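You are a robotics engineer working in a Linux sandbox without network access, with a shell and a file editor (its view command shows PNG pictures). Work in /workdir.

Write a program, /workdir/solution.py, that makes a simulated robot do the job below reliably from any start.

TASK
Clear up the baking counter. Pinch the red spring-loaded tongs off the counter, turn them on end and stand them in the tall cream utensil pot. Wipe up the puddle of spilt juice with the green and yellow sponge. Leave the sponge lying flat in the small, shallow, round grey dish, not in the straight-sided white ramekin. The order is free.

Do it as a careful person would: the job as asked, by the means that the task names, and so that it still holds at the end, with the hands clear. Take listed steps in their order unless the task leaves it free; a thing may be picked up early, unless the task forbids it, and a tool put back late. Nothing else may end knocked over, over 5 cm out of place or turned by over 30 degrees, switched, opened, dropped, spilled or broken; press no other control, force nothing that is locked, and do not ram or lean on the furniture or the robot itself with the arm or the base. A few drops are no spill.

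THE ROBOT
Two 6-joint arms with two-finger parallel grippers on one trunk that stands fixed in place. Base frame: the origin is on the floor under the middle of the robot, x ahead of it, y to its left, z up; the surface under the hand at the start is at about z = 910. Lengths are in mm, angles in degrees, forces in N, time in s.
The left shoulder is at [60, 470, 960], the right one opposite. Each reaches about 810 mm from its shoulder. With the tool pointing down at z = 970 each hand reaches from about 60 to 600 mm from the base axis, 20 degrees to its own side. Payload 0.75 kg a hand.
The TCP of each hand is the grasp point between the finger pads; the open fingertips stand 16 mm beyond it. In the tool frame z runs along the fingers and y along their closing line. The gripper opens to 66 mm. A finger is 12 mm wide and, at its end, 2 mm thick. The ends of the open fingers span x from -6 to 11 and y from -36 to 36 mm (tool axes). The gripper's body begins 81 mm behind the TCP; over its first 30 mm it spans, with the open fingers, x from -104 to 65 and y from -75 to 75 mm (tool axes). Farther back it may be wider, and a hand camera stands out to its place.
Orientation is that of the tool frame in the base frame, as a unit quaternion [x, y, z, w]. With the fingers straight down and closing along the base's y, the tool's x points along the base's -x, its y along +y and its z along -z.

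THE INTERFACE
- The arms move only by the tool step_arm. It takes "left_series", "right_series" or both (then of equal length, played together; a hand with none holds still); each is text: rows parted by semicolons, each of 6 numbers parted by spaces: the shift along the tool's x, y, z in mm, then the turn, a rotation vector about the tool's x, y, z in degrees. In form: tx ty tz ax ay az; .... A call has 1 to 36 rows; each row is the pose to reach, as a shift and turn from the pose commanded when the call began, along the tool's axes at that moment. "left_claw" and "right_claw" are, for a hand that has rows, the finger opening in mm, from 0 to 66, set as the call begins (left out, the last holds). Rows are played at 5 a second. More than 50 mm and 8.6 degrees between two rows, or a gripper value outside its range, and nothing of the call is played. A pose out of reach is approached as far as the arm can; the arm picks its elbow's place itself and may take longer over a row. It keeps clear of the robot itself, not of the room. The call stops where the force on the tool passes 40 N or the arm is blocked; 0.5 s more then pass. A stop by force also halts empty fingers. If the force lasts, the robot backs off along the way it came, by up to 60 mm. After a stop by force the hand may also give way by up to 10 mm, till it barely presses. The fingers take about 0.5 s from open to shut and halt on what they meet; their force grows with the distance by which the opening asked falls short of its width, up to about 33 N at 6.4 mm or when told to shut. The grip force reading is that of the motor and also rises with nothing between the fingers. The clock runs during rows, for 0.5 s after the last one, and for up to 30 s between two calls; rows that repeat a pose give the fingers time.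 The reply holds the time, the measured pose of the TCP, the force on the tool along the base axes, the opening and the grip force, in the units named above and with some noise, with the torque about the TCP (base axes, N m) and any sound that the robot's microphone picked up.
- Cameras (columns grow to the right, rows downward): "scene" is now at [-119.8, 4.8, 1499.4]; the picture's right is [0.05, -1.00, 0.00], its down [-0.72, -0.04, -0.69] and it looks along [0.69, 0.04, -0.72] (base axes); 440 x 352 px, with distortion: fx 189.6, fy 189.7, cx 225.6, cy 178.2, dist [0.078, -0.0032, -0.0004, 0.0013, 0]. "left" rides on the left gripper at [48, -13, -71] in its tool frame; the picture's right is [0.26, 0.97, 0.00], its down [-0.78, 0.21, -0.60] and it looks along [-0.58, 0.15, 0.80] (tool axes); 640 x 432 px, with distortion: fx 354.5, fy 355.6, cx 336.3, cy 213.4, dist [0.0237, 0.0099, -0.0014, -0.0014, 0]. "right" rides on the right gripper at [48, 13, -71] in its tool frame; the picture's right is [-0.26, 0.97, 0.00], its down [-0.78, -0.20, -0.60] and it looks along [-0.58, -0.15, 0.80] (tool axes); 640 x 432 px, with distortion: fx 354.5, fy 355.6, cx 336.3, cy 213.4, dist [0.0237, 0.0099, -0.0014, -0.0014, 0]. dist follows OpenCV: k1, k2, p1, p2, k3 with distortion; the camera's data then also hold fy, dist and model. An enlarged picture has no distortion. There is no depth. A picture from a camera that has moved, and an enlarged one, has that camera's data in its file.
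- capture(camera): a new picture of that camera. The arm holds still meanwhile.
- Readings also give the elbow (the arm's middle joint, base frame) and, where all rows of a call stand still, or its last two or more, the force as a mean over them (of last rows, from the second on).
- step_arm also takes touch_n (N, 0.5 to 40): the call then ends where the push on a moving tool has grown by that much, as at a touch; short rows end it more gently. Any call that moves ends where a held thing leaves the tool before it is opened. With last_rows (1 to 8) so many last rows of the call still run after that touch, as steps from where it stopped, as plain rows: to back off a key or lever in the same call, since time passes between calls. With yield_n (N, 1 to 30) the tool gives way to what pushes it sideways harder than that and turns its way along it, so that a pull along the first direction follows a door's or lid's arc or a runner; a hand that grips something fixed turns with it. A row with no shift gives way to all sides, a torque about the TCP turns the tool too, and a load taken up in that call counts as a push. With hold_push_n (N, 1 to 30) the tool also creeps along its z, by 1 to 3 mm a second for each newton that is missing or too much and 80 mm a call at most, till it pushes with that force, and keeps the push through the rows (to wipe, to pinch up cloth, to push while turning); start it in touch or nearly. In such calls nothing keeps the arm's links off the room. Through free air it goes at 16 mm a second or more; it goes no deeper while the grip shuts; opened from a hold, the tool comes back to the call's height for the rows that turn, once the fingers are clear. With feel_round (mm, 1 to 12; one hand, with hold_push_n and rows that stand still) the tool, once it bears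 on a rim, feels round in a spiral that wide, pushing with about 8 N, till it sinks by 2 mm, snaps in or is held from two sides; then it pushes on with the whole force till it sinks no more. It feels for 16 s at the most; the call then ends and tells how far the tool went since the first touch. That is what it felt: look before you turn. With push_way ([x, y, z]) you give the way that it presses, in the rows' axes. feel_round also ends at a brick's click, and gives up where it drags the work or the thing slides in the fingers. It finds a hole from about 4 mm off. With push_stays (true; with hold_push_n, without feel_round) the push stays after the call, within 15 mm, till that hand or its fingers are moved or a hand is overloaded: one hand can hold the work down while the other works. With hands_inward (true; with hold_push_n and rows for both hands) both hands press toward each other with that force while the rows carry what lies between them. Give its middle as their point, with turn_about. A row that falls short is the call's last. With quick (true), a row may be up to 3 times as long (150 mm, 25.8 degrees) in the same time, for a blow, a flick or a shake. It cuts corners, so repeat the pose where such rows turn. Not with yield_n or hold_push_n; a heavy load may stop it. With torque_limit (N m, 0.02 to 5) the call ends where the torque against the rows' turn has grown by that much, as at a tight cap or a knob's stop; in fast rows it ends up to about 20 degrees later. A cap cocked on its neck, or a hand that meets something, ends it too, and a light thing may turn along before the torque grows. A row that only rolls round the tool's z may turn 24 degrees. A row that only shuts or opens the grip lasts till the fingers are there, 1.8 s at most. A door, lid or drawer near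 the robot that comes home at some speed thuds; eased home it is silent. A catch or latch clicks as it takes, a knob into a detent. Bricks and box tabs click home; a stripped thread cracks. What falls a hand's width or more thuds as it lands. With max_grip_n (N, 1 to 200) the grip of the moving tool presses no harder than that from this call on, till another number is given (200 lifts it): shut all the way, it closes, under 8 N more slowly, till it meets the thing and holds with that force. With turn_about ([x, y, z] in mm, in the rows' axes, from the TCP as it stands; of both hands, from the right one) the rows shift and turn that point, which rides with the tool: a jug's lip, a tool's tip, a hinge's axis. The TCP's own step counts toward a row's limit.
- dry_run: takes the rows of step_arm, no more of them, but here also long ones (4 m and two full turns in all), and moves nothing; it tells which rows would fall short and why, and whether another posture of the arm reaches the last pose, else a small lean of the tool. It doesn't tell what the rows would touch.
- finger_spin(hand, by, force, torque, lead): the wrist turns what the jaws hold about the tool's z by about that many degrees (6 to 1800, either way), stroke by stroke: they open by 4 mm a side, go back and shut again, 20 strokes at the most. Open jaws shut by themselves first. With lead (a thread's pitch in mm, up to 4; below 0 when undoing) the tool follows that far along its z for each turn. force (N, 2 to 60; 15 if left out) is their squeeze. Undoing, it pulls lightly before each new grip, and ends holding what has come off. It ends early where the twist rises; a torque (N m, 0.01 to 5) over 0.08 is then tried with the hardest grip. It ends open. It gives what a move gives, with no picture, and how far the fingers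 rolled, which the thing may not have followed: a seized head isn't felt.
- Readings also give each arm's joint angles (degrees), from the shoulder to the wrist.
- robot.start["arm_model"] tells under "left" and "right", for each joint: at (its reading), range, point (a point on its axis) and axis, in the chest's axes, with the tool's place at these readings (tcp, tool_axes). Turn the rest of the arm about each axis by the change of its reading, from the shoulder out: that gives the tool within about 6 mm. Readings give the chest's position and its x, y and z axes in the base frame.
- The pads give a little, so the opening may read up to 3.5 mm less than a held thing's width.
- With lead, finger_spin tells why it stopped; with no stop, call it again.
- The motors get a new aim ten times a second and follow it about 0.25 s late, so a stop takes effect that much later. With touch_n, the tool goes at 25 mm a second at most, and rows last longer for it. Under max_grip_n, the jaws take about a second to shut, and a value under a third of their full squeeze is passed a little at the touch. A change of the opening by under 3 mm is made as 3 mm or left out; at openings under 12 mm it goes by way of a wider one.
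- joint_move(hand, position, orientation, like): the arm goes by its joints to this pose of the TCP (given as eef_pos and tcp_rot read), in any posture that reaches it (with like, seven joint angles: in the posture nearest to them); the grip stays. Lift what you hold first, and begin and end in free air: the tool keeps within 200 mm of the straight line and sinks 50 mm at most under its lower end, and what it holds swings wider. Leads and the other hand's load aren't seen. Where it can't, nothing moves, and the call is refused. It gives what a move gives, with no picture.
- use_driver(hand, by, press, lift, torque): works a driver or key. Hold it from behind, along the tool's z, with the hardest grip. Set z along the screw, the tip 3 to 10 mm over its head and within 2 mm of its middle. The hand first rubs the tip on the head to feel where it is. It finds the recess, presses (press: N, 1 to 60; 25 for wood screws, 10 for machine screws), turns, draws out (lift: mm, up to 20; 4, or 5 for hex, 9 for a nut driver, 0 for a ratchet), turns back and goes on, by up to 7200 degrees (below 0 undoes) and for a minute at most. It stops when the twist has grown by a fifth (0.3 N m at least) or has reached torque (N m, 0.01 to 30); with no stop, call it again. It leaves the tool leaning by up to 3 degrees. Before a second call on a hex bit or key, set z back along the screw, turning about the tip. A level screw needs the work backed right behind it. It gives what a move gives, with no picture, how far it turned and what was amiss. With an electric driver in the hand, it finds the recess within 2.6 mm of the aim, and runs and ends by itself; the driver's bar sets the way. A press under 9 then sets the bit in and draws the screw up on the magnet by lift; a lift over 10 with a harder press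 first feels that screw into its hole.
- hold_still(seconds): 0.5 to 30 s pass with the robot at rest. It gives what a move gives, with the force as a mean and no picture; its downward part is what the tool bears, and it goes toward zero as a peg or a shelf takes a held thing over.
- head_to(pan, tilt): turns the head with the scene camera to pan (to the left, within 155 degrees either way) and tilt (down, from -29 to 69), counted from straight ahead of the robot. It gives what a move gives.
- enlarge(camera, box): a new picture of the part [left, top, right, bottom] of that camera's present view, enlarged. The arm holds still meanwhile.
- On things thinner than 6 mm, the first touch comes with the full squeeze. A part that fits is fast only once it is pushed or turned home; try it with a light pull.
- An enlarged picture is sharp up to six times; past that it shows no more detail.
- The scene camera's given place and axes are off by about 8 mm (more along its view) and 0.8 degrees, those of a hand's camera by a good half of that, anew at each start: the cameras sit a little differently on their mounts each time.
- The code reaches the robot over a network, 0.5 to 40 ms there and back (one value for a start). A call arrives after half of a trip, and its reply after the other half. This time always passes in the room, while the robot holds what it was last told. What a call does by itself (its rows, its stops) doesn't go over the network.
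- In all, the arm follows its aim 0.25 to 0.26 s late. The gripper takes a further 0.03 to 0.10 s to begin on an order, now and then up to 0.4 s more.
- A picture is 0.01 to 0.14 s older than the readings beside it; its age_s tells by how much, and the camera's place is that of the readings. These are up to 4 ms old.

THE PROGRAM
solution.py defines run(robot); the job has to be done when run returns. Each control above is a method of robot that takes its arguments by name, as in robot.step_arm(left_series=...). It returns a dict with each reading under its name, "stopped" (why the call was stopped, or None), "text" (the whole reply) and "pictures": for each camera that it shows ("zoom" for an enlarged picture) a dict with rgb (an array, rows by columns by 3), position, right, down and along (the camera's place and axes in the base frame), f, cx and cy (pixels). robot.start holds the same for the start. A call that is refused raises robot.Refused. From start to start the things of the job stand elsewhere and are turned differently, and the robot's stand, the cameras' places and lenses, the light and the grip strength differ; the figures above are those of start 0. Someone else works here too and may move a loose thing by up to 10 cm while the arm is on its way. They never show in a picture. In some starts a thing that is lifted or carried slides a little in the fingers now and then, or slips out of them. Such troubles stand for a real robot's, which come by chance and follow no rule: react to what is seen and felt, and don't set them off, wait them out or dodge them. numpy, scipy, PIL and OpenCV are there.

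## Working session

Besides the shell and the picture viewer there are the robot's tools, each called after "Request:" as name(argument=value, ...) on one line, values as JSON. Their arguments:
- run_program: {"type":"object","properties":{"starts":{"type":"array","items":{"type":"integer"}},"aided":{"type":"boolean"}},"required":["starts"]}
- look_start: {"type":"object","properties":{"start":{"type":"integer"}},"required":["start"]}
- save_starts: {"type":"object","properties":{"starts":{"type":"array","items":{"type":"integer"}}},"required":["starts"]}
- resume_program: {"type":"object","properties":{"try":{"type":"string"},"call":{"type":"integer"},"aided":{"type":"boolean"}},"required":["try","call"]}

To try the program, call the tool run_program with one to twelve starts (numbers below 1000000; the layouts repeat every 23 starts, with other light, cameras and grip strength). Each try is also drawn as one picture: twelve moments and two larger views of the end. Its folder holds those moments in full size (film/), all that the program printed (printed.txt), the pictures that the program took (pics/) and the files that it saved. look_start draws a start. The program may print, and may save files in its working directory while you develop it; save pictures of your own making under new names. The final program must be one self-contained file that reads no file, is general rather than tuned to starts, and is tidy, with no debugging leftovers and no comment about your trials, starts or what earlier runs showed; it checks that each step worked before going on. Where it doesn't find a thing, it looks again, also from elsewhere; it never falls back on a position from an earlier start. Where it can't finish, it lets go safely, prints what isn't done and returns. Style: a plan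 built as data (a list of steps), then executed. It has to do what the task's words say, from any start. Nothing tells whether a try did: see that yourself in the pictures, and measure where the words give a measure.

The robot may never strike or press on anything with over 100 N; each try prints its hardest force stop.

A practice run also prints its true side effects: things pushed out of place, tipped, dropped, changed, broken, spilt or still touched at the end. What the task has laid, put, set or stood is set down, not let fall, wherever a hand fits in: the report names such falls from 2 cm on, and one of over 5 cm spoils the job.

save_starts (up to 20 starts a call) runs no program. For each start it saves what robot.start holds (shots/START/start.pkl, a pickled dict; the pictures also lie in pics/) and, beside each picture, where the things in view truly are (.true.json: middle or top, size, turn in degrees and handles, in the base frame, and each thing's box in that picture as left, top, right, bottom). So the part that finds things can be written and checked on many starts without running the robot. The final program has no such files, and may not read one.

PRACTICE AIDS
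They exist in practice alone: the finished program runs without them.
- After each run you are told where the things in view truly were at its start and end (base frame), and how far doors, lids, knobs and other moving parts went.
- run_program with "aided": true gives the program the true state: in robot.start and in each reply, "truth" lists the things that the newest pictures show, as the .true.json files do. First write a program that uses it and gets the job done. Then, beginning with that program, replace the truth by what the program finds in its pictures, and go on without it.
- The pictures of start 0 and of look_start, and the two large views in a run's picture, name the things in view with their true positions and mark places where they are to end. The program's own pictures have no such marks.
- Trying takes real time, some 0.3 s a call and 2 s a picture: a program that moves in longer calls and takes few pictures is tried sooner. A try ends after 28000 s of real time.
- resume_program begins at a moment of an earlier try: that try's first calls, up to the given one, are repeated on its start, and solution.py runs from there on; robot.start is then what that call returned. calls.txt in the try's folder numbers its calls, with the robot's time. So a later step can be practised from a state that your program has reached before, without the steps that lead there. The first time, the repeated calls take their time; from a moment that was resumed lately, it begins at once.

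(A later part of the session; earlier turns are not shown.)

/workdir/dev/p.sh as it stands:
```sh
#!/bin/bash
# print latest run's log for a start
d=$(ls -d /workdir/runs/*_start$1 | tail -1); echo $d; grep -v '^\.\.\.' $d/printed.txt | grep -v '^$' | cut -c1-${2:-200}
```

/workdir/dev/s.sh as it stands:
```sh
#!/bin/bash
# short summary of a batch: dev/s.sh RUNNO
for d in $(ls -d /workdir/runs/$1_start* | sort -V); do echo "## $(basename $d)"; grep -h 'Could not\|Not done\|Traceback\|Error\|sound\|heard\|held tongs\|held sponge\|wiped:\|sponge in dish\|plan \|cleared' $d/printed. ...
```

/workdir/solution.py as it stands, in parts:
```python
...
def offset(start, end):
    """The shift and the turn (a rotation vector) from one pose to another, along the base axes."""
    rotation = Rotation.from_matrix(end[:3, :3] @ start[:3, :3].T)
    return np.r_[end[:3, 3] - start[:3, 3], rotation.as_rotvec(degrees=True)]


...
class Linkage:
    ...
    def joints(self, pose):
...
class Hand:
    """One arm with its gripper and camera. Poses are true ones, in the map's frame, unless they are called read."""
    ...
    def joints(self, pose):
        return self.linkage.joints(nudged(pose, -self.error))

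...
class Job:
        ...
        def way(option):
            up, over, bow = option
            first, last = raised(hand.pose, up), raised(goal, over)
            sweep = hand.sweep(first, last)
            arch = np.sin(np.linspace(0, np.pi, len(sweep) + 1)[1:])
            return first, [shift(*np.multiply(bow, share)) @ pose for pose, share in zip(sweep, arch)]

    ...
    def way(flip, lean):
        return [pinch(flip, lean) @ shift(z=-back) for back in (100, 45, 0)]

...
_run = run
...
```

```bash
cd /workdir && bash dev/s.sh 027; bash dev/p.sh 12 220 | grep -v '   left\|cheapest\|sponge fit' | sed -n '1,200p' | grep -n 'truth\|=====\|travel\|lower\|standing\|held\|find pot' | head -90
```

```text
## 027_start4
sponge plan (0, 0, 1)|wiped: wet 0.0 paler None|wiped: wet 0.0 paler [0.5 1. 1.5]| held sponge [-1.2 -1.1 -0.4] 0.84|sponge in dish [ 3.5 -2. 31. ]|tongs plan left 0 15| held tongs [-15. 8. -2.5] 0.78|sponge in dish [ 2.2 -2.1 31. ]|The counter is cleared.|
## 027_start7
sponge plan (180, 0, 1)|wiped: wet 0.0 paler None|wiped: wet 0.0 paler [0.5 1.4 2.3]| held sponge [-2.9 1.2 -3.5] 0.79|sponge in dish [ 3. 0.6 31. ]|tongs plan left 0 15|tongs plan left 0 15| held tongs [-7. 0. 0.5] 0.85|sponge in dish [ 0.5 -0.4 31. ]|The counter is cleared.|
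## 027_start8
sponge plan (0, 0, -1)|wiped: wet 0.0 paler None|wiped: wet 0.0 paler [0.2 1. 1.7]| held sponge [-10. -9.3 -5.4] 0.71|sponge in dish [-1.4 1.4 31. ]|tongs plan left 0 8| held tongs [ 9. -2. 0.] 0.82|Could not clear the hands and check the work: the dish is nowhere to be seen.|Could not clear the hands and check the work: the dish is nowhere to be seen.|sponge in dish [-1.7 1.8 31. ]|The counter is cleared.|
## 027_start9
sponge plan (180, 10, 1)|wiped: wet 0.0 paler None|wiped: wet 0.0 paler [0.3 1.4 2.1]| held sponge [-1.2 3.9 -3.1] 0.71|sponge in dish [ 1. 31.9 31. ]|Could not lay the sponge in the dish: the sponge does not lie flat in the dish.|sponge plan (0, 0, 1)| held sponge [-1.3 -0.3 -1.1] 0.7|sponge in dish [ 5.4 -2.5 31. ]|tongs plan left 0 15| held tongs [ 9. -10. -0.5] 0.86|sponge in dish [ 4.8 -3.6 31. ]|The counter is cleared.|
## 027_start10
sponge plan (180, 10, -1)|Could not pick up the sponge: the fingers do not have the sponge.|sponge plan (180, 25, -1)|wiped: wet 0.0 paler None|wiped: wet 0.0 paler [0.7 1.1 1.8]| held sponge [-9.1 -4.8 -6.1] 0.36|sponge in dish [ 0.3 9. 31. ]|tongs plan left 0 15| held tongs [-14. 5. -0.5] 0.81|sponge in dish [ 4.3 8. 31. ]|The counter is cleared.|
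## 027_start11
sponge plan (0, -5, -1)|wiped: wet 0.0 paler None|wiped: wet 0.0 paler [0.9 1.4 2. ]| held sponge [-1.9 -0.2 -1.7] 0.8|sponge in dish [ 2.8 3.4 31. ]|tongs plan left 0 15| held tongs [-4. 10. -1.5] 0.81|sponge in dish [ 1.7 3.1 31. ]|The counter is cleared.|
## 027_start12
sponge plan (0, 0, 1)|wiped: wet 0.0 paler None|wiped: wet 0.0 paler [0.7 1.2 1.8]| held sponge [-2.8 -0.4 -2.8] 0.82|sponge in dish [ 4.9 -1.4 31. ]|tongs plan left 0 15| held tongs [ 9. -18. 1.] 0.83| held tongs [-1. 1. 0.] 0.86|sponge in dish [ 4.5 -1.7 31. ]|The counter is cleared.|
## 027_start13
sponge plan (180, 15, 1)|wiped: wet 0.0 paler None|wiped: wet 0.0 paler [0. 1.3 2.2]| held sponge [-3.7 -7.1 0.8] 0.73|sponge in dish [ 0.5 2.6 31. ]|tongs plan left 0 8| held tongs [ 1. -7. 1.] 0.88| held tongs [1. 0. 0.] 0.88|sponge in dish [ 0.9 3. 31. ]|The counter is cleared.|
2:===== look over the counter
3:   #2 truth tongs [310.0, 276.0, 924.0] 41.0 1 None [908.0, 941.0]
4:   #2 truth utensil pot [343.0, -12.0, 975.0] -3.0 0 None [910.0, 1040.0]
5:   #2 truth sponge [470.0, -151.0, 926.0] None None 942.0 None
6:   #2 truth soap dish [446.0, -268.0, 926.0] -174.0 0 None [910.0, 942.0]
8:===== pick up the sponge
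11:travel (0, 0, (0, 0, 0))
29:===== wipe up the juice
30:   #21 truth sponge [486.0, -151.0, 952.0] None None 971.0 None
31:find pot [363.   -3.6 910. ] 0.0 moved 0.2
34:travel (0, 0, (0, 0, 0))
46:travel (0, 0, (0, 0, 0))
48:   #35 truth utensil pot [338.0, -8.0, 975.0] -23.0 0 None [910.0, 1040.0]
49:   #35 truth sponge [431.0, -133.0, 960.0] None None 979.0 None
51:find pot [357.7   0.2 910. ] 0.0 moved 6.5
53:travel (0, 0, (0, 0, 0))
65:travel (0, 0, (0, 0, 0))
67:   #50 truth utensil pot [333.0, -13.0, 975.0] -35.0 0 None [910.0, 1040.0]
68:   #50 truth sponge [430.0, -133.0, 962.0] None None 980.0 None
70:===== lay the sponge in the dish
72:travel (0, 40, (0, 0, 0))
74:   #53 truth sponge [445.0, -269.0, 970.0] None None 989.0 None
75:   held sponge [-2.8 -0.4 -2.8] 0.82
83:   #60 truth sponge [450.0, -270.0, 958.0] None None 973.0 None
87:travel (0, 0, (0, 0, 0))
89:===== pinch the tongs
90:find pot [352.7  -4.8 910. ] 0.0 moved 7.1
93:travel (0, 0, (0, 0, 0))
105:===== turn the tongs on end
106:standing 0.0 (90, 0)
107:travel (0, 40, (0, 0, 50))
109:   #72 truth tongs [332.0, -29.0, 1204.0] 6.0 89 None [1068.0, 1340.0]
110:find pot [352.3  -4.9 910. ] 0.0 moved 0.4
111:   held tongs [  9. -18.   1.] 0.83
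112:standing 0.0 (90, 0)
113:travel (0, 0, (0, 0, 0))
115:   #74 truth tongs [329.0, -9.0, 1220.0] -18.0 91 None [1084.0, 1356.0]
116:find pot [352.2  -5.  910. ] 0.0 moved 0.1
117:   held tongs [-1.  1.  0.] 0.86
118:===== stand the tongs in the pot
121:lower 130 0.1
123:lower 115 -3.0
125:lower 80 -3.5
127:lower 50 -3.0
129:lower 34 -4.4
131:lower 22 -2.6
133:lower 14 -3.5
135:lower 8 0.1
137:lower 2 -3.2
139:lower -4 -2.6
141:lower -10 -3.3
143:lower -16 1.7
144:   #88 truth tongs [332.0, -12.0, 1050.0] -43.0 93 None [914.0, 1187.0]
145:find pot [351.6  -5.2 910. ] 0.0 moved 0.7
152:   #95 truth tongs [320.0, -7.0, 1049.0] 141.0 90 None [914.0, 1183.0]
154:===== clear the hands and check the work
155:travel (0, 0, (0, 0, 0))
161:find pot [352.2  -5.2 910. ] 0.0 moved 0.6
```

View /workdir/runs/027_start12/film.png

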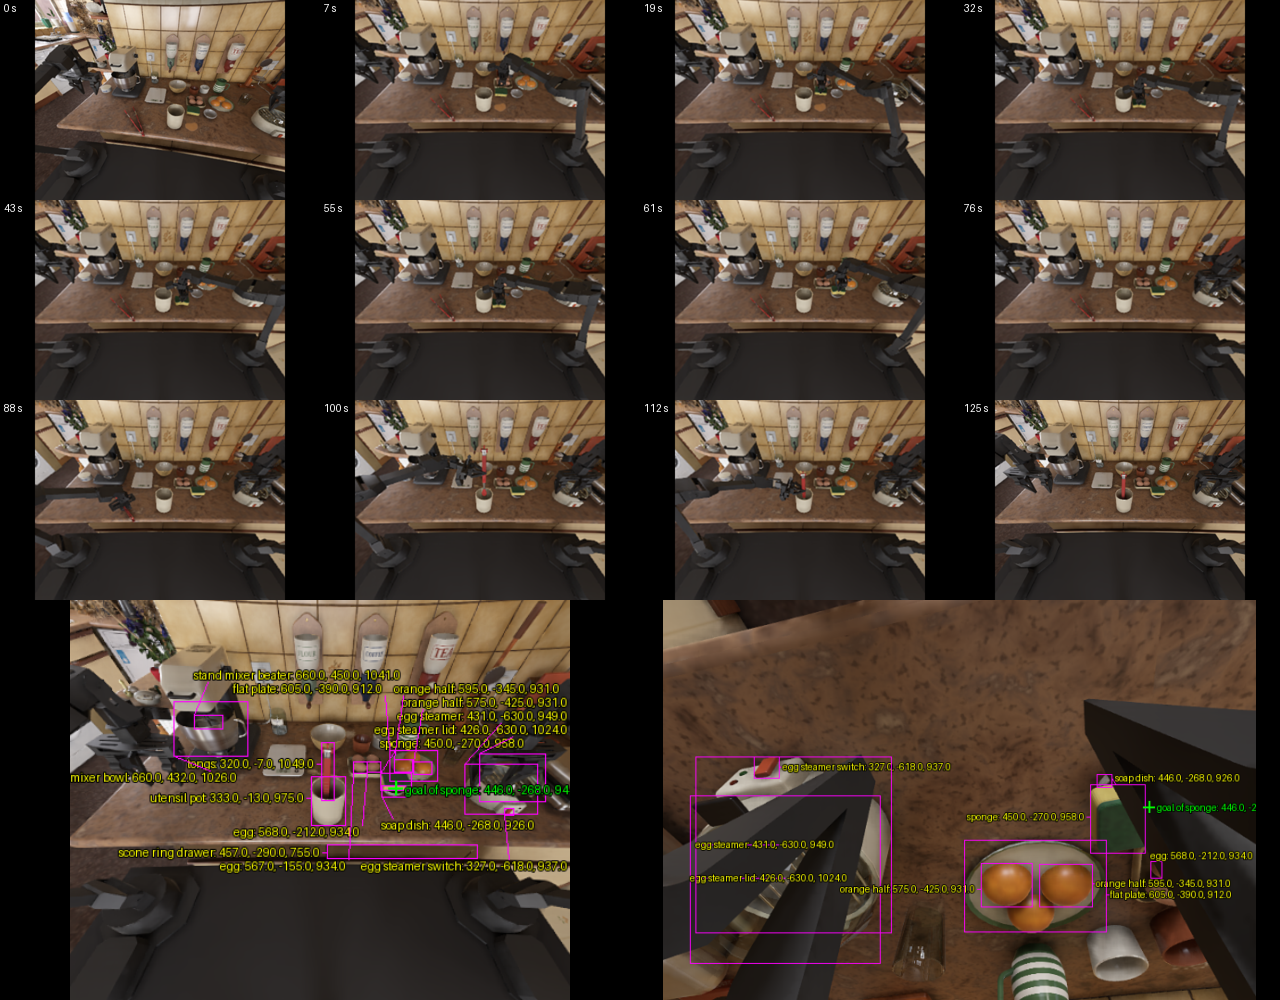

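```bash
cd /workdir && bash dev/p.sh 12 220 | sed -n '1,125p' | grep -v 'sponge fit' | cut -c1-190 | sed -n '7,110p'; ls runs/027_start12/film runs/027_start12/pics | head -60
```

```text
survey {'pot': array([363.2,  -3.6,   0. ]), 'dish': array([ 466. , -262.7,    0. ]), 'sponge': array([ 492.2, -144.1,   82.7]), 'tongs': array([244.2, 198.8,  41. ])} [ 350.5 -125.8] 158
===== pick up the sponge
find sponge [ 492.  -144.3  910. ] 82.6 moved 0.4
   cheapest reach the sponge 0.0
sponge plan (0, 0, 1)
   cheapest take the right hand there 4.4
travel (0, 0, (0, 0, 0))
play 8 right 17 -> [ 483.2 -141.8 1021.3] lag [0.2 4.3 1.4] f [-16.7, -16.0, -5.7] w 65.9 0.1 
   left [-0.7  1.8 -0.3  0.4  0.4 -0.1]
mount [-1.4  0.4  0.7] 0.61
look right error [19.1  4.4  5.3  4.1  1.1 -3.9] at [ 502.3 -137.4 1026.6]
find sponge [ 492.6 -144.9  910. ] 84.1 moved 2.4
play 10 right 6 -> [ 482.4 -140.6  973.9] lag [-2.2  0.3 18. ] f [19.6, 16.9, 3.4] w 65.9 0.1 
   left [ 0.6 -0.3  4.1  0.5 -0.3 -0.1]
play 11 right 2 -> [ 483.2 -141.6  975. ] lag [-0.7 -1.3 19.8] f [13.5, 13.5, 0.3] w 65.9 0.1 
   left [-0.2  0.7  3.   0.5 -0.3 -0.1]
play 12 right 2 -> [ 483.6 -141.4  979.6] lag [-1.  -0.8 18. ] f [19.2, 19.2, 3.9] w 65.9 0.0 
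   left [-0.6  0.5 -1.6  0.1  0.2 -0. ]
mount [-1.4  0.4  0.7] 0.62
look right error [17.6  3.7  4.5  3.8  1.3 -4.7] at [ 482.1 -142.1  978.8]
find sponge [ 492.5 -144.2  910. ] 84.1 moved 0.7
play 14 right 6 -> [ 483.7 -141.4  955.1] lag [-1.2  0.7 -3.6] f [3.6, 3.0, 6.6] w 65.9 0.1 
   left [-0.8  1.2  1.8  0.2 -0.   0.2]
play 15 right 3 -> [ 492.3 -140.4  956.8] lag [1.1 0.9 2.2] f [-18.0, -15.4, -5.1] w 65.9 0.0 
   left [-0.5 -0.7  0.1 -0.2 -0.2  0.1]
play 16 right 9 -> [ 500.2 -140.9  953.3] lag [1.1 0.5 0.9] f [-22.1, -17.0, -5.9] w 65.9 0.1 
   left [-0.4 -1.  -1.1  0.   0.3 -0.1]
play 17 right 5 -> [ 504.3 -141.7  947.5] lag [-0.1  0.9  1. ] f [-24.0, -18.6, -7.0] w 65.9 0.1 
   left [-1.6 -0.5 -1.  -0.1  0.   0.2]
play 18 right 3 -> [ 504.2 -141.5  945.4] lag [-1.4  0.4 11. ] f [19.9, 17.9, 6.9] w 65.9 0.0 
   left [-1.5 -0.7 -8.9 -0.8  1.   0. ]
play 19 right 5 -> [ 504.3 -141.7  945.6] lag [-1.5  0.6 10.8] f [11.6, 9.7, 2.0] w 39.7 6.5 
play 20 right 5 -> [ 505.2 -141.   974.6] lag [-0.6  1.3 13.4] f [-13.8, -11.3, -9.0] w 39.4 5.3 
   left [-0.9 -0.7 -4.  -0.2  0.3  0.3]
===== wipe up the juice
   #21 truth sponge [486.0, -151.0, 952.0] None None 971.0 None
find pot [363.   -3.6 910. ] 0.0 moved 0.2
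find dish [ 465.9 -262.7  910. ] 0.0 moved 0.1
   cheapest wipe there 110.1
   cheapest get off the juice 0.0
wipe heading 90
   cheapest take the right hand there 1.2
travel (0, 0, (0, 0, 0))
play 23 right 7 -> [ 381.6 -128.7  972.3] lag [-3.4  0.6 14.8] f [15.5, 18.0, 3.4] w 39.4 5.1 
   left [-0.6 -0.8 -1.7 -0.2  0.4  0.2]
play 24 right 4 -> [ 380.9 -128.6  944.7] lag [-2.9  0.  -7.1] f [1.8, 3.4, 12.0] w 39.7 6.8 
   left [ 0.1 -0.9 -3.1 -0.4  0.5  0. ]
play 25 right 6 -> [ 322.3 -128.6  948.2] lag [-6.   0.2  7.3] f [12.9, 14.9, 5.1] w 39.7 5.2 
   left [-3.3 -0.9 -6.6 -0.9  0.8  1.1]
play 26 right 2 -> [ 320.6 -113.3  947.9] lag [-3.3  1.4 -7.1] f [-7.9, -16.8, 4.3] w 39.7 5.4 
   left [-1.6 -1.2 -6.3 -1.   0.7  0.2]
play 27 right 6 -> [ 378.6 -113.4  943. ] lag [ 3.6 -0.6 -2.2] f [-15.3, -15.9, -1.0] w 39.7 6.1 
   left [ 2.4 -1.1 -1.4 -0.2  0.1 -0.3]
play 28 right 3 -> [ 379.9 -127.5  946.3] lag [ 1.2 -2.8 10.7] f [12.6, 19.2, 4.7] w 39.7 6.2 
   left [ 1.1 -2.  -4.7 -0.4  0.6 -0.5]
play 29 right 6 -> [ 321.7 -130.5  948.3] lag [-5.4  2.1  7.2] f [13.2, 14.6, 4.3] w 39.7 5.8 
   left [-2.7  1.  -6.7 -0.8  0.7  0.8]
play 30 right 3 -> [ 321.  -115.2  947.8] lag [-3.7  3.3 -7. ] f [-8.9, -18.6, 4.3] w 39.7 5.5 
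   left [-2.   0.7 -6.2 -0.9  0.6  0.3]
play 31 right 6 -> [ 378.4 -113.1  943.1] lag [ 3.8 -0.9 -2.3] f [-15.9, -14.7, -0.6] w 39.7 6.0 
   left [ 2.6 -1.4 -1.5 -0.3  0.1 -0.5]
play 32 right 3 -> [ 379.4 -127.2  946.6] lag [ 1.7 -3.1 10.4] f [12.3, 17.7, 4.1] w 39.7 6.4 
   left [ 1.6 -2.3 -5.  -0.5  0.7 -0.5]
play 33 right 3 -> [ 381.5 -129.7  969.6] lag [ 0.7  0.7 20.7] f [-0.9, -0.6, -10.5] w 39.4 5.6 
   left [-2.1  2.5  2.   0.4 -0.1  0.5]
   cheapest take the right hand there 0.7
travel (0, 0, (0, 0, 0))
play 34 right 5 -> [ 450.6 -123.   983.1] lag [0.4 1.8 1.7] f [-19.6, -18.8, -7.6] w 39.4 5.2 
   left [-0.1  0.2  2.5 -0.2  0.2 -0.2]
   #35 truth utensil pot [338.0, -8.0, 975.0] -23.0 0 None [910.0, 1040.0]
   #35 truth sponge [431.0, -133.0, 960.0] None None 979.0 None
wiped: wet 0.0 paler None
find pot [357.7   0.2 910. ] 0.0 moved 6.5
find dish [ 465.9 -262.7  910. ] 0.0 moved 0.1
   cheapest take the right hand there 1.1
travel (0, 0, (0, 0, 0))
play 38 right 5 -> [ 381.7 -130.2  971.8] lag [-3.9  1.5 15.3] f [16.0, 17.7, 3.2] w 39.4 5.6 
   left [-0.7  0.7 -1.2 -0.3  0.2  0.1]
play 39 right 4 -> [ 383.1 -127.5  947.1] lag [-4.7 -1.3 -9.9] f [7.3, 7.9, 17.9] w 39.7 5.5 
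   left [-2.1 -2.  -5.5 -0.7  0.6  0.1]
play 40 right 7 -> [ 320.3 -130.   948.8] lag [-4.4  2.   7.1] f [13.3, 14.5, 4.7] w 39.4 5.4 
   left [-1.3  0.5 -7.2 -0.6  0.8  0.9]
play 41 right 3 -> [ 320.2 -113.6  948.3] lag [-2.7  3.1 -5.4] f [-8.9, -18.1, 4.3] w 39.7 5.8 
   left [-1.2 -0.9 -6.7 -0.7  0.4  0. ]
play 42 right 6 -> [ 378.3 -112.1  944.3] lag [ 4.5 -1.  -1.5] f [-14.9, -15.7, -0.9] w 39.7 6.0 
   left [ 2.7 -2.4 -2.7 -0.3  0.2 -0.8]
play 43 right 3 -> [ 378.8 -126.9  946.7] lag [ 2.2 -3.2 10.7] f [12.6, 18.5, 5.0] w 39.7 5.8 
   left [ 2.2 -2.6 -5.1 -0.4  0.6 -0.6]
play 44 right 6 -> [ 322.3 -129.2  948.2] lag [-6.4  1.2  7.7] f [13.8, 14.6, 4.3] w 39.7 5.7 
   left [-3.3 -0.3 -6.6 -0.6  0.8  1.3]
play 45 right 3 -> [ 321.5 -113.8  947.4] lag [-4.   3.3 -4.5] f [-7.1, -17.3, 2.7] w 39.7 5.7 
   left [-2.5 -0.7 -5.8 -0.5  0.6 -0.3]
play 46 right 6 -> [ 377.1 -110.9  945.3] lag [ 4.3 -1.1 -2.6] f [-16.1, -15.1, -0.1] w 39.7 5.8 
   left [ 3.9 -3.6 -3.7 -0.5 -0.1 -0.6]
play 47 right 3 -> [ 379.5 -127.6  947.1] lag [ 1.5 -2.5 10.3] f [8.4, 13.1, 1.6] w 39.7 5.7 
   left [ 1.5 -1.9 -5.5 -0.6  0.6 -0.5]
play 48 right 3 -> [ 381.9 -130.4  973.4] lag [ 0.5  1.9 20.4] f [-2.4, -1.0, -10.1] w 39.4 5.4 
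   left [-2.4  2.8 -1.3  0.2  0.1  0.5]
   cheapest take the right hand there 0.0
travel (0, 0, (0, 0, 0))
play 49 right 5 -> [ 449.9 -122.6  984.6] lag [1.4 1.6 1.9] f [-20.3, -18.6, -8.2] w 39.4 6.1 
   left [ 0.6 -0.2  1.  -0.  -0.1 -0.3]
   #50 truth utensil pot [333.0, -13.0, 975.0] -35.0 0 None [910.0, 1040.0]
   #50 truth sponge [430.0, -133.0, 962.0] None None 980.0 None
runs/027_start12/film:
00_0s.png
01_7s.png
02_19s.png
03_32s.png
04_43s.png
05_55s.png
06_61s.png
07_76s.png
08_88s.png
09_100s.png
10_112s.png
11_125s.png

runs/027_start12/pics:
000_left.json
000_left.png
000_right.json
000_right.png
000_scene.json
000_scene.png
002_scene.json
002_scene.png
003_zoom.json
003_zoom.png
004_zoom.json
004_zoom.png
005_zoom.json
005_zoom.png
006_zoom.json
006_zoom.png
007_zoom.json
007_zoom.png
010_right.json
010_right.png
014_right.json
014_right.png
024_zoom.json
024_zoom.png
025_zoom.json
025_zoom.png
041_zoom.json
041_zoom.png
042_zoom.json
042_zoom.png
043_zoom.json
043_zoom.png
059_zoom.json
059_zoom.png
060_zoom.json
060_zoom.png
063_zoom.json
063_zoom.png
071_right.json
071_right.png
074_zoom.json
074_zoom.png
075_zoom.json
075_zoom.png
077_left.json
```

```bash
cd /workdir && bash dev/p.sh 9 200 | grep -v 'cheapest' | awk '/===== lay the sponge/{c++} c==1' | head -48; echo; bash dev/p.sh 10 200 | grep -v 'cheapest' | awk '/===== pick up/{c++} c>=1' | head -75
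```

```text
===== lay the sponge in the dish
find dish [ 400.5 -254.6  910. ] 0.0 moved 0.0
travel (0, 40, (0, 0, 0))
play 50 right 9 -> [ 400.2 -260.4  985.3] lag [ 0.2 -0.9 -7.3] f [2.6, 2.8, 7.0] w 37.4 7.3 
   left [ 0.3 -0.1  0.2 -0.4 -0.1 -0.1]
   #51 truth sponge [383.0, -253.0, 974.0] None None 991.0 None
   held sponge [-1.2  3.9 -3.1] 0.71
   dish shows [-0.6 -0.4] 0.78
play 52 right 2 -> [ 401.  -263.4  980. ] lag [ 0.4 -1.3 -8.7] f [2.0, 1.8, 7.3] w 37.4 7.4 
   left [ 0.8 -1.  -1.4 -0.3 -0.2 -0.1]
play 53 right 5 -> [ 402.2 -263.9  966. ] lag [-0.5 -1.7 -8.7] f [3.0, 2.0, 8.2] w 37.6 7.9 
   left [-0.4 -0.5 -0.4 -0.3 -0.   0.2]
play 54 right 3 -> [ 401.8 -264.1  964.6] lag [-0.1 -1.5 -7.3] f [1.3, 2.1, 6.7] w 65.6 0.0 
play 55 right 3 -> [ 402.4 -264.5  971.7] lag [2.8 1.  9.7] f [-1.0, -0.1, -10.1] w 65.6 0.1 
   left [-0.6  0.4 -2.1  0.   0.   0. ]
play 56 right 11 -> [ 402.3 -193.6  970.8] lag [ 1.8  2.3 -3.7] f [-13.2, -11.1, -5.0] w 65.6 0.1 
   left [-0.2 -0.5 -1.2 -0.2  0.2 -0.2]
play 57 right 10 -> [ 401.9 -193.4 1027.1] lag [ 0.6  0.6 10.4] f [-2.2, -0.7, -9.5] w 65.6 0.1 
   left [ 0.2 -0.7 -2.5 -0.3  0.5 -0.4]
   #58 truth sponge [386.0, -227.0, 957.0] None None 977.0 None
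look right error [14.4  1.   9.6  3.2  4.1 -0.9] at [ 399.9 -190.7 1032.5]
   sponge fit [ 401.5 -222.7   92.6] 0.85
   sponge fit [ 386.9 -193.6    1.7] 0.58
find sponge [ 401.5 -222.7  941. ] 92.6 moved 33.3
sponge in dish [ 1.  31.9 31. ]
Could not lay the sponge in the dish: the sponge does not lie flat in the dish.
travel (0, 0, (0, 0, 0))
play 59 right 17 -> [ 277.2 -402.5 1142.7] lag [-1.6  0.3 -0.2] f [9.4, 2.6, 5.1] w 65.6 0.0 
   left [ 2.8  3.  -2.7 -0.6  0.4  0.7]
===== pick up the sponge
   sponge fit [ 401.  -223.8   85.2] 0.78
   sponge fit [ 383.5 -221.8   84.4] 0.65
find sponge [ 401.  -223.8  941. ] 85.2 moved 8.1
sponge plan (0, 0, 1)
travel (0, 0, (0, 0, 0))
play 61 right 17 -> [ 392.3 -219.5 1054.1] lag [ 3.6  3.7 -2.9] f [-9.3, -11.1, -6.0] w 65.6 0.2 
   left [-1.  -0.5 -2.1 -0.1  0.4  0.6]
look right error [11.1 -5.2  3.7  2.3  3.8 -1.5] at [ 389.  -225.7 1048.2]
   sponge fit [ 403.1 -222.    89.4] 0.93
   sponge fit [ 400.2 -240.8   88.3] 0.51
find sponge [ 403.1 -222.   941. ] 89.4 moved 6.8
play 63 right 5 -> [ 391.2 -214.8 1009.6] lag [ 0.4 -0.4 -8.5] f [1.4, 2.4, 7.4] w 65.6 0.0 
   left [ 2.  -4.1 -0.7  0.   0.3 -0.9]
play 64 right 2 -> [ 392.6 -217.7 1008.6] lag [ 0.4 -0.4 -7.9] f [1.6, 2.6, 6.6] w 65.6 0.0 
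   left [ 0.6 -1.2  0.3 -0.1  0.  -0.2]
look right error [11.9 -5.8  2.9  2.3  3.7 -2. ] at [ 393.4 -218.3 1007.8]
   sponge fit [ 402.4 -221.5   90.2] 0.95
   sponge fit [ 394.8 -247.3   87.8] 0.5

===== pick up the sponge
   sponge fit [ 503.1 -127.6    4. ] 0.97
   sponge fit [ 506.1 -122.9    7.6] 0.42
   sponge fit [ 539.2 -135.     3.9] 0.99
   sponge fit [ 533.2 -148.2   95.3] 0.43
find sponge [ 539.2 -135.   910. ] 3.9 moved 0.5
sponge plan (180, 10, -1)
travel (0, 0, (0, 0, 0))
play 8 right 33 -> [ 533.  -145.2 1019.4] lag [1.3 3.4 2.7] f [-19.3, -13.1, -6.7] w 66.1 0.0 
   left [ 1.   0.   0.8  0.4  0.2 -0.1]
mount [11.  -4.3 -5. ] 0.56
look right error [-10.    2.4   4.4   2.6   0.4  -2.4] at [ 523.  -142.8 1023.8]
   sponge fit [ 555.2 -148.6    3.9] 0.78
   sponge fit [ 570.5 -147.1    3.9] 0.75
   sponge fit [ 539.9 -135.7    4. ] 1.0
   sponge fit [ 552.2 -131.5    3.9] 0.49
find sponge [ 539.9 -135.7  910. ] 4.0 moved 1.0
play 10 right 6 -> [ 535.4 -146.4  971.9] lag [-0.  -2.2 -0.1] f [-12.8, -6.3, -1.9] w 66.1 0.0 
   left [-0.7  0.6  5.3  0.7 -0.4 -0. ]
play 11 right 2 -> [ 534.8 -145.1  971.9] lag [-0.9 -2.3 19.5] f [12.6, 9.0, 0.1] w 66.1 0.1 
   left [-0.1 -0.7  5.3  0.4 -0.6  0.1]
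play 12 right 2 -> [ 534.2 -145.1  971.7] lag [-0.3 -3.1 23.4] f [24.8, 16.7, 4.0] w 66.1 0.0 
   left [ 0.5 -0.7  5.5  0.2 -0.8  0. ]
mount [11.2 -4.3 -4.9] 0.55
look right error [-9.5  2.9  3.8  2.6  0.5 -2.4] at [ 534.7 -144.6  971.1]
   sponge fit [ 554.4 -171.6   94.2] 0.78
   sponge fit [ 586.4 -153.9  183.9] 0.5
   sponge fit [ 540.3 -135.5    4.4] 1.0
   sponge fit [ 532.1 -121.1   94.5] 0.35
find sponge [ 540.3 -135.5  910. ] 4.4 moved 0.8
play 14 right 3 -> [ 535.  -146.3  954.4] lag [ 0.3 -2.4 23.5] f [24.8, 14.9, 3.0] w 66.1 0.0 
   left [ 0.3  0.6  1.9  0.3 -0.1 -0. ]
play 15 right 4 -> [ 536.  -134.8  963.1] lag [-0.7  1.7  0.9] f [-21.8, -14.3, -5.6] w 66.1 0.1 
   left [-1.4 -2.  -6.8 -0.5  0.6  0.1]
play 16 right 10 -> [ 537.4 -129.   958.8] lag [-2.2  2.2 -0.1] f [-23.0, -17.8, -6.0] w 66.1 0.0 
   left [-3.4  0.1 -7.4 -0.3  0.9  0. ]
play 17 right 5 -> [ 537.5 -126.8  955.2] lag [-2.6  2.9 -2.3] f [-1.5, -3.2, 3.1] w 66.1 0.0 
   left [-3.7  0.8 -9.5 -0.3  1.1  0.1]
play 18 right 6 -> [ 535.2 -128.   942.6] lag [-2.5  3.9 16.4] f [26.0, 18.9, 7.1] w 66.1 0.1 
   left [-1.4  2.  -6.9 -0.2  1.   0.3]
play 19 right 5 -> [ 535.3 -128.2  944.9] lag [-2.6  4.1 14.1] f [22.1, 16.0, 7.1] w 39.8 6.1 
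play 20 right 5 -> [ 535.  -124.6  975.9] lag [-1.2  1.3  0.9] f [-23.8, -17.7, -8.5] w 38.7 1.7 
   left [ 0.3 -3.6 -6.  -0.4  0.6 -0.7]
Could not pick up the sponge: the fingers do not have the sponge.
play 21 right 3 -> [ 534.9 -124.7  974. ] lag [-1.1  1.4  2.8] f [-3.3, -2.7, -1.0] w 65.7 0.1 
play 22 right 5 -> [ 528.1 -125.4 1010.1] lag [-0.5  0.6  1.1] f [-8.4, -8.4, -3.6] w 65.7 0.0 
   left [-0.2 -0.3 -1.8 -0.2  0.1 -0.4]
travel (0, 0, (-70, 0, 40))
play 23 right 33 -> [ 274.6 -399.6 1144.2] lag [-2.7 -2.3  1.7] f [9.8, 5.1, 10.0] w 65.7 0.1 
   left [ 5.4 -0.  -4.2 -0.6  1.7 -0.1]
===== pick up the sponge
   #24 truth sponge [547.0, -121.0, 926.0] None None 942.0 None
   sponge fit [ 501.  -110.5    9.1] 0.99
   sponge fit [ 494.4 -119.2  100.3] 0.35
   sponge fit [ 536.7 -116.9    9. ] 0.99
   sponge fit [ 532.3 -130.9   99.7] 0.4
find sponge [ 536.7 -116.9  910. ] 9.0 moved 22.9
sponge plan (180, 25, -1)
travel (0, 0, (0, 0, 0))
play 25 right 34 -> [ 525.9 -128.8 1018. ] lag [0.5 2.  1.5] f [-16.1, -11.2, -3.3] w 65.7 0.1 
   left [ 2.7  1.1  0.3  0.3 -0.5  0.5]
look right error [-10.1   2.    4.    3.1   0.6  -2.2] at [ 525.3 -129.7 1018.2]
   sponge fit [ 550.5 -129.6    9.2] 0.66
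   sponge fit [ 562.2 -127.2    9.7] 0.74
   sponge fit [ 537.6 -117.5    9.4] 1.0
   sponge fit [ 533.9 -133.4    8.1] 0.45
find sponge [ 537.6 -117.5  910. ] 9.4 moved 1.4
play 27 right 5 -> [ 530.4 -129.3  978.7] lag [ 1.9 -3.1 -3.3] f [1.2, 1.6, 6.4] w 65.7 0.1 
   left [-0.8  1.  -3.5  0.2  0.4 -0. ]
play 28 right 2 -> [ 530.5 -129.7  975.6] lag [ 0.6 -1.1 -2.6] f [1.8, 1.7, 6.5] w 65.7 0.0 
   left [-0.9  1.4 -0.4  0.2  0.4 -0. ]
look right error [-9.2  2.8  3.7  3.   0.8 -2.2] at [ 531.4 -128.9  975.3]
   sponge fit [ 547.3 -153.3   99.5] 0.92
   sponge fit [ 525.9 -137.5    8.4] 0.65
   sponge fit [ 537.9 -117.1    9.4] 1.0
```

```bash
cd /workdir && bash dev/p.sh 8 200 | grep -v 'cheapest\|^play\|   left' | awk '/===== lay the sponge/{c++} c>=1' | grep -v lower | head -70
```

```text
===== lay the sponge in the dish
find dish [ 441.9 -291.3  910. ] 0.0 moved 0.0
travel (0, 40, (0, 0, 0))
   #53 truth sponge [441.0, -297.0, 976.0] None None 994.0 None
   held sponge [-10.   -9.3  -5.4] 0.71
   dish shows [-0.3  0.6] 0.97
   #60 truth sponge [450.0, -283.0, 958.0] None None 973.0 None
look right error [-7.4 -9.5  1.  -0.9  1.8  0.8] at [ 377.1 -290.2 1033.7]
   sponge fit [ 440.4 -289.9   -0.6] 1.0
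   sponge fit [ 439.1 -275.9   -2.2] 0.43
find sponge [ 440.4 -289.9  941. ] -0.6 moved 4.2
sponge in dish [-1.4  1.4 31. ]
travel (0, 0, (0, 0, 0))
===== pinch the tongs
find pot [445.9  73.4 910. ] 0.0 moved 0.1
find tongs [513.8 316.1 910. ] -177.3 moved 0.5
tongs plan left 0 8
travel (0, 0, (0, 0, 0))
mount [ 4.7  1.3 -4.8] 0.7
look left error [-14.7  -8.7  -1.4   1.7  -2.    0.9] at [ 413.4  302.7 1029.5]
find tongs [514.9 315.5 910. ] -177.4 moved 1.3
mount [ 4.7  1.3 -4.8] 0.7
look left error [-14.6  -8.2  -1.2   1.7  -1.8   0.4] at [421.5 311.9 977.1]
find tongs [513.6 315.9 910. ] -177.4 moved 1.3
===== turn the tongs on end
standing 0.5 (90, 0)
travel (0, 0, (0, 0, 110))
   #73 truth tongs [459.0, 76.0, 1204.0] 7.0 89 None [1068.0, 1341.0]
find pot [445.5  73.7 910. ] 0.0 moved 0.5
   held tongs [ 9. -2.  0.] 0.82
===== stand the tongs in the pot
   #87 truth tongs [454.0, 80.0, 1050.0] 0.0 90 None [914.0, 1186.0]
find pot [445.4  73.5 910. ] 0.0 moved 0.3
   #94 truth tongs [443.0, 80.0, 1049.0] -42.0 90 None [914.0, 1183.0]
   tongs in pot [-40.  -12.    0.5   0.2] 1.0
===== clear the hands and check the work
travel (0, 0, (0, 70, 40))
   dish shows [1.3 0.9] 0.39
no dish
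   dish shows [-0.   0.8] 0.36
no dish
travel (0, 0, (0, 0, 0))
look right error [-5.6 -7.9  2.6 -0.7  2.   1. ] at [ 321.7 -357.9 1131.4]
   dish shows [-1.2 -0.7] 0.36
no dish
travel (0, 0, (0, 0, 0))
look right error [-6.8 -9.6  0.9 -1.5  1.3  1. ] at [ 319.5 -159.6 1125.6]
   dish shows [-0.3  1.3] 0.33
no dish
travel (0, 0, (0, 0, 0))
travel (0, 0, (0, 0, 0))
look left error [-13.   -8.3  -2.2   1.7  -1.1   1.1] at [ 319.5  358.4 1130.2]
   dish shows [0. 0.] 0.0
no dish
travel (0, 0, (0, 0, 0))
look left error [-12.3 -11.5  -3.    1.2  -1.6   1.5] at [ 321.1  155.  1127.4]
   dish shows [0. 0.] 0.0
no dish
travel (0, 0, (0, 0, 0))
Could not clear the hands and check the work: the dish is nowhere to be seen.
===== clear the hands and check the work
   dish shows [1.3 0.9] 0.39
no dish
   dish shows [0.1 0.8] 0.36
no dish
travel (0, 0, (0, 0, 0))
look right error [-5.6 -7.9  3.  -0.7  1.8  1. ] at [ 318.3 -358.4 1132.8]
   dish shows [-1.  -0.7] 0.33
no dish
travel (0, 0, (0, 0, 0))
```

```bash
cd /workdir && cat dev/lib.py | head -50; cat > dev/replay.py <<'EOF'
import pickle, sys, glob, importlib.util, numpy as np
def load(path='/workdir/solution.py'):
    spec = importlib.util.spec_from_file_location('sol', path); m = importlib.util.module_from_spec(spec); sys.modules['sol']=m; spec.loader.exec_module(m); return m
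class End(BaseException): pass
class Fake:
    class Refused(Exception): pass
    def __init__(s, run):
        d = pickle.load(open(f'/workdir/runs/{run}/log.pkl','rb')); s.start=d['start']; s.log=d['log']; s.n=0
    def __getattr__(s, name):
        def call(**kw):
            if s.n>=len(s.log) or s.log[s.n][0]!=name: raise End()
            s.n+=1; return s.log[s.n-1][2]
        return call
EOF
cat > /tmp/r1.py <<'EOF'
import sys; sys.path.insert(0,'/workdir/dev')
from replay import *
S=load(); S.note=lambda *a:None
np.set_printoptions(precision=2)
f=Fake(sys.argv[1]); N=int(sys.argv[2])
orig=S.Hand.follow
def follow(self, way, stride, touching):
    before=self.linkage.joints(self.read)
    r=orig(self,way,stride,touching)
    now=self.linkage.joints(self.read)
    print(f.n, 'moved',(now-before)[1:5],'lag',(self.linkage.joints(self.aim)-now)[1:5],'left',(self.joints(way[-1])-now)[1:5], S.offset(self.pose,way[-1])[2].round(1),'drag',self.drag[0,1:5],self.drag[1,1:5])
    if f.n>=N: raise End()
    return r
S.Hand.follow=follow
try: S._run(f)
except End: pass
EOF
python3 /tmp/r1.py 027_start10 36; python3 /tmp/r1.py 027_start12 21
```

```text
import sys, pickle, glob, os
import numpy as np, cv2
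sys.path.insert(0, '/workdir')
import solution as S
from solution import *
def load(run): return pickle.load(open(f'/workdir/runs/{run}/log.pkl','rb'))
def mosaic(run):
    L = load(run)['log']
    zs = [e['pic'] for e in L if e['tag']=='map'] if isinstance(L[0],dict) else [r['pictures']['zoom'] for n,k,r in L if n=='enlarge'][:4]
    v = stitched([View(z) for z in zs])
    v.balance(grid(np.arange(300, 550, 10), np.arange(-400, 400, 10), [COUNTER])[:, :, 0])
    return v
def top(v, layer, x=(230,560), y=(-330,30), h=0):
    cells = grid(np.arange(x[1],x[0],-1), np.arange(y[1],y[0],-1), [COUNTER+h])[:,:,0]
    return v.sample(layer, cells)
def tile(ims, cols):
    h=max(i.shape[0] for i in ims); w=max(i.shape[1] for i in ims)
    rows=(len(ims)+cols-1)//cols
    out=np.zeros((rows*h,cols*w,3),np.uint8)
    for k,i in enumerate(ims):
        if i.ndim==2: i=np.dstack([i]*3)
        out[k//cols*h:k//cols*h+i.shape[0], k%cols*w:k%cols*w+i.shape[1]]=np.clip(i,0,255)
    return out
def save(im, name='m1'): cv2.imwrite(f'/workdir/view/{name}.png', im[...,::-1])
8 moved [ 54.94 -44.37   7.15 -26.33] lag [ 0.38 -1.01  0.65  0.01] left [ 0.28 -0.61  0.45  0.31] 0.8 drag [-1.8  -0.83 -0.2  -0.08] [0.3  0.4  0.52 0.1 ]
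10 moved [ 3.56  3.19 -1.6  -4.66] lag [-0.48  0.91  0.26 -0.53] left [-0.78  0.51  0.46 -0.45] 5.3 drag [-1.8  -0.83  0.12 -0.4 ] [-0.25  0.76  0.52  0.1 ]
11 moved [-0.02  0.07  0.34 -0.12] lag [-2.56  1.2   0.64 -0.73] left [-0.76  0.44  0.12 -0.33] 5.3 drag [-2.33 -0.83  0.12 -0.63] [-0.25  1.07  0.6   0.1 ]
12 moved [-0.06  0.15  0.34  0.01] lag [-3.03  1.36  0.38 -0.97] left [-0.7   0.29 -0.22 -0.34] 5.5 drag [-2.82 -0.83  0.12 -0.87] [-0.25  1.27  0.45  0.1 ]
14 moved [-0.63  4.37 -0.25 -4.25] lag [-2.89  1.1   0.64 -0.84] left [-0.07 -0.18  0.26  0.03] 1.9 drag [-2.87 -0.83  0.12 -0.85] [-0.25  1.15  0.45  0.1 ]
15 moved [ 0.96 -3.18  0.1   1.13] lag [-0.1   0.08  0.56 -0.17] left [ 0.15  0.91 -0.08 -0.27] -6.8 drag [-2.87 -0.83  0.12 -0.85] [-0.25  1.15  0.45  0.1 ]
16 moved [  7.26 -13.2  -10.97  10.81] lag [-0.23  0.43  0.38 -0.21] left [ 0.02  1.26  0.25 -0.31] -7.4 drag [-2.87 -0.83  0.12 -0.85] [-0.25  1.15  0.45  0.1 ]
17 moved [ 2.57 -4.09 -2.83  2.98] lag [-0.12  0.61  0.49 -0.36] left [ 0.13  1.44  0.37 -0.46] -9.5 drag [-2.87 -0.83  0.12 -0.85] [-0.25  1.15  0.45  0.1 ]
18 moved [-1.39  5.02 -0.08 -3.42] lag [-1.69  0.12  0.87 -0.08] left [ 1.18 -1.03  0.43  0.77] -6.9 drag [-2.87 -0.83  0.12 -0.85] [-0.25  1.15  0.45  0.1 ]
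20 moved [ 1.55 -8.83  0.1   6.47] lag [-0.42  0.59  0.6  -0.39] left [-0.17  1.42 -0.07 -0.49] -6.0 drag [-2.87  0.17  0.12 -0.85] [-0.37  1.15  0.45 -0.25]
Could not pick up the sponge: the fingers do not have the sponge.
22 moved [  2.39 -11.74  -0.01   9.07] lag [-0.55  0.87 -0.03 -0.52] left [-0.18  0.7  -0.16 -0.28] -1.8 drag [-2.87  0.66  0.01 -0.85] [-0.49  1.15  0.45 -0.44]
23 moved [-74.06  78.31   5.03   3.84] lag [-0.99  0.45  0.33 -0.23] left [ 1.88 -0.7  -0.11  0.62] -4.2 drag [-1.55  0.66  0.01 -0.42] [-0.49  0.66  0.37 -0.44]
25 moved [ 50.7  -34.46   1.58 -41.45] lag [-0.25  0.39  0.72 -1.  ] left [ 0.24 -0.27  0.35 -0.58] 0.3 drag [-1.55  0.47  0.01 -0.82] [-0.32  0.66  0.62 -0.44]
27 moved [ 1.21  5.79 -0.54 -7.68] lag [-0.07  0.81  0.38 -0.96] left [ 0.25  0.16  0.37 -0.14] -3.5 drag [-1.55  0.47  0.27 -0.92] [-0.15  0.76  0.62 -0.44]
28 moved [ 0.06  0.49  0.01 -0.56] lag [ 0.05  0.43  0.97 -0.5 ] left [ 0.19 -0.34  0.35  0.42] -0.4 drag [-1.55  0.47  0.27 -0.63] [-0.01  0.53  0.86 -0.44]
30 moved [ 0.77  2.8   0.43 -3.43] lag [-0.07  0.6   0.78 -0.74] left [-0.06  0.07 -0.08 -0.11] 0.3 drag [-1.55  0.47  0.27 -0.7 ] [-0.05  0.58  0.81 -0.44]
31 moved [ 0.63 -0.74 -0.97  0.21] lag [ 0.12 -0.17  0.63 -0.15] left [ 0.17 -0.64  0.36  0.3 ] 2.1 drag [-1.55  0.47  0.27 -0.7 ] [-0.05  0.58  0.81 -0.44]
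32 moved [  4.33  -7.36 -11.68   8.53] lag [ 0.19 -0.09  0.11 -0.08] left [ 0.24 -0.56 -0.16  0.36] 0.8 drag [-1.55  0.47  0.27 -0.7 ] [-0.05  0.58  0.81 -0.44]
33 moved [ 1.48 -1.65 -3.14  1.87] lag [ 0.39 -0.24  0.26  0.01] left [ 0.44 -0.71 -0.01  0.45] -0.5 drag [-1.55  0.47  0.27 -0.7 ] [-0.05  0.58  0.81 -0.44]
34 moved [ 0.83  0.47 -0.34 -1.  ] lag [-0.06  0.65  0.34 -0.82] left [-0.01  0.07  0.07 -0.12] -0.3 drag [-1.55  0.47  0.27 -0.7 ] [-0.05  0.58  0.81 -0.44]
36 moved [ 0.01 -2.39  1.09  3.4 ] lag [-2.4  -0.48  0.36  0.16] left [-0.85 -0.95 -0.45  0.6 ] 14.6 drag [-2.15 -0.19  0.27 -0.7 ] [-0.05  0.58  0.49 -0.02]
8 moved [ 49.7  -36.34 -10.97 -23.06] lag [ 0.34 -0.82  0.29 -0.05] left [ 0.24 -0.42  0.49  0.25] -0.3 drag [-1.8  -0.69  0.14 -0.12] [0.27 0.4  0.2  0.1 ]
10 moved [-2.63 14.69 -3.31 -9.81] lag [-2.3   0.44  0.36 -0.31] left [-0.5   0.04  0.22 -0.18] 4.1 drag [-2.15 -0.69  0.3  -0.25] [0.27 0.43 0.2  0.1 ]
11 moved [-0.06 -0.12  0.03  0.13] lag [-2.59  0.6   0.39 -0.57] left [-0.44  0.16  0.19 -0.31] 3.0 drag [-2.45 -0.69  0.3  -0.47] [0.27 0.43 0.33 0.1 ]
12 moved [-0.53  0.05 -0.01 -0.21] lag [-2.37  0.54  0.54 -0.57] left [ 0.09  0.11  0.2  -0.1 ] -1.6 drag [-2.39 -0.69  0.3  -0.54] [0.27 0.51 0.48 0.1 ]
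14 moved [ 0.96  2.96  0.   -4.03] lag [ 0.1   0.41  0.68 -0.48] left [-0.17 -0.09  0.21  0.07] 1.8 drag [-2.39 -0.69  0.3  -0.5 ] [0.15 0.44 0.62 0.1 ]
15 moved [ 1.33 -2.6   0.69  0.91] lag [-0.09 -0.27  0.31 -0.13] left [-0.24  0.42 -0.31 -0.23] 0.1 drag [-2.39 -0.69  0.3  -0.5 ] [0.15 0.44 0.62 0.1 ]
16 moved [  7.74 -13.86   7.8   13.14] lag [ 0.09 -0.37  0.79  0.02] left [-0.07  0.32  0.18 -0.08] -1.1 drag [-2.39 -0.69  0.3  -0.5 ] [0.15 0.44 0.62 0.1 ]
17 moved [ 3.14 -4.61  2.21  3.76] lag [-0.22  0.18  0.54 -0.32] left [-0.37  0.87 -0.08 -0.42] -1.0 drag [-2.39 -0.69  0.3  -0.5 ] [0.15 0.44 0.62 0.1 ]
18 moved [-1.12  2.4  -0.01 -2.43] lag [-1.51  0.58  0.46 -0.28] left [ 0.89  0.14 -0.08  0.22] -8.9 drag [-2.39 -0.69  0.3  -0.5 ] [0.15 0.44 0.62 0.1 ]
20 moved [ 0.01 -5.56  0.04  5.2 ] lag [-1.53  0.16  0.54 -0.37] left [-0.05  0.85 -0.04 -0.47] -4.0 drag [-2.39 -0.1   0.3  -0.5 ] [ 0.15  0.44  0.62 -0.23]
23 moved [-18.17  30.87   0.12 -10.79] lag [-2.27  0.58  0.76 -0.38] left [0.13 0.13 0.14 0.11] -1.7 drag [-2.3  -0.1   0.3  -0.42] [ 0.15  0.54  0.72 -0.23]
```

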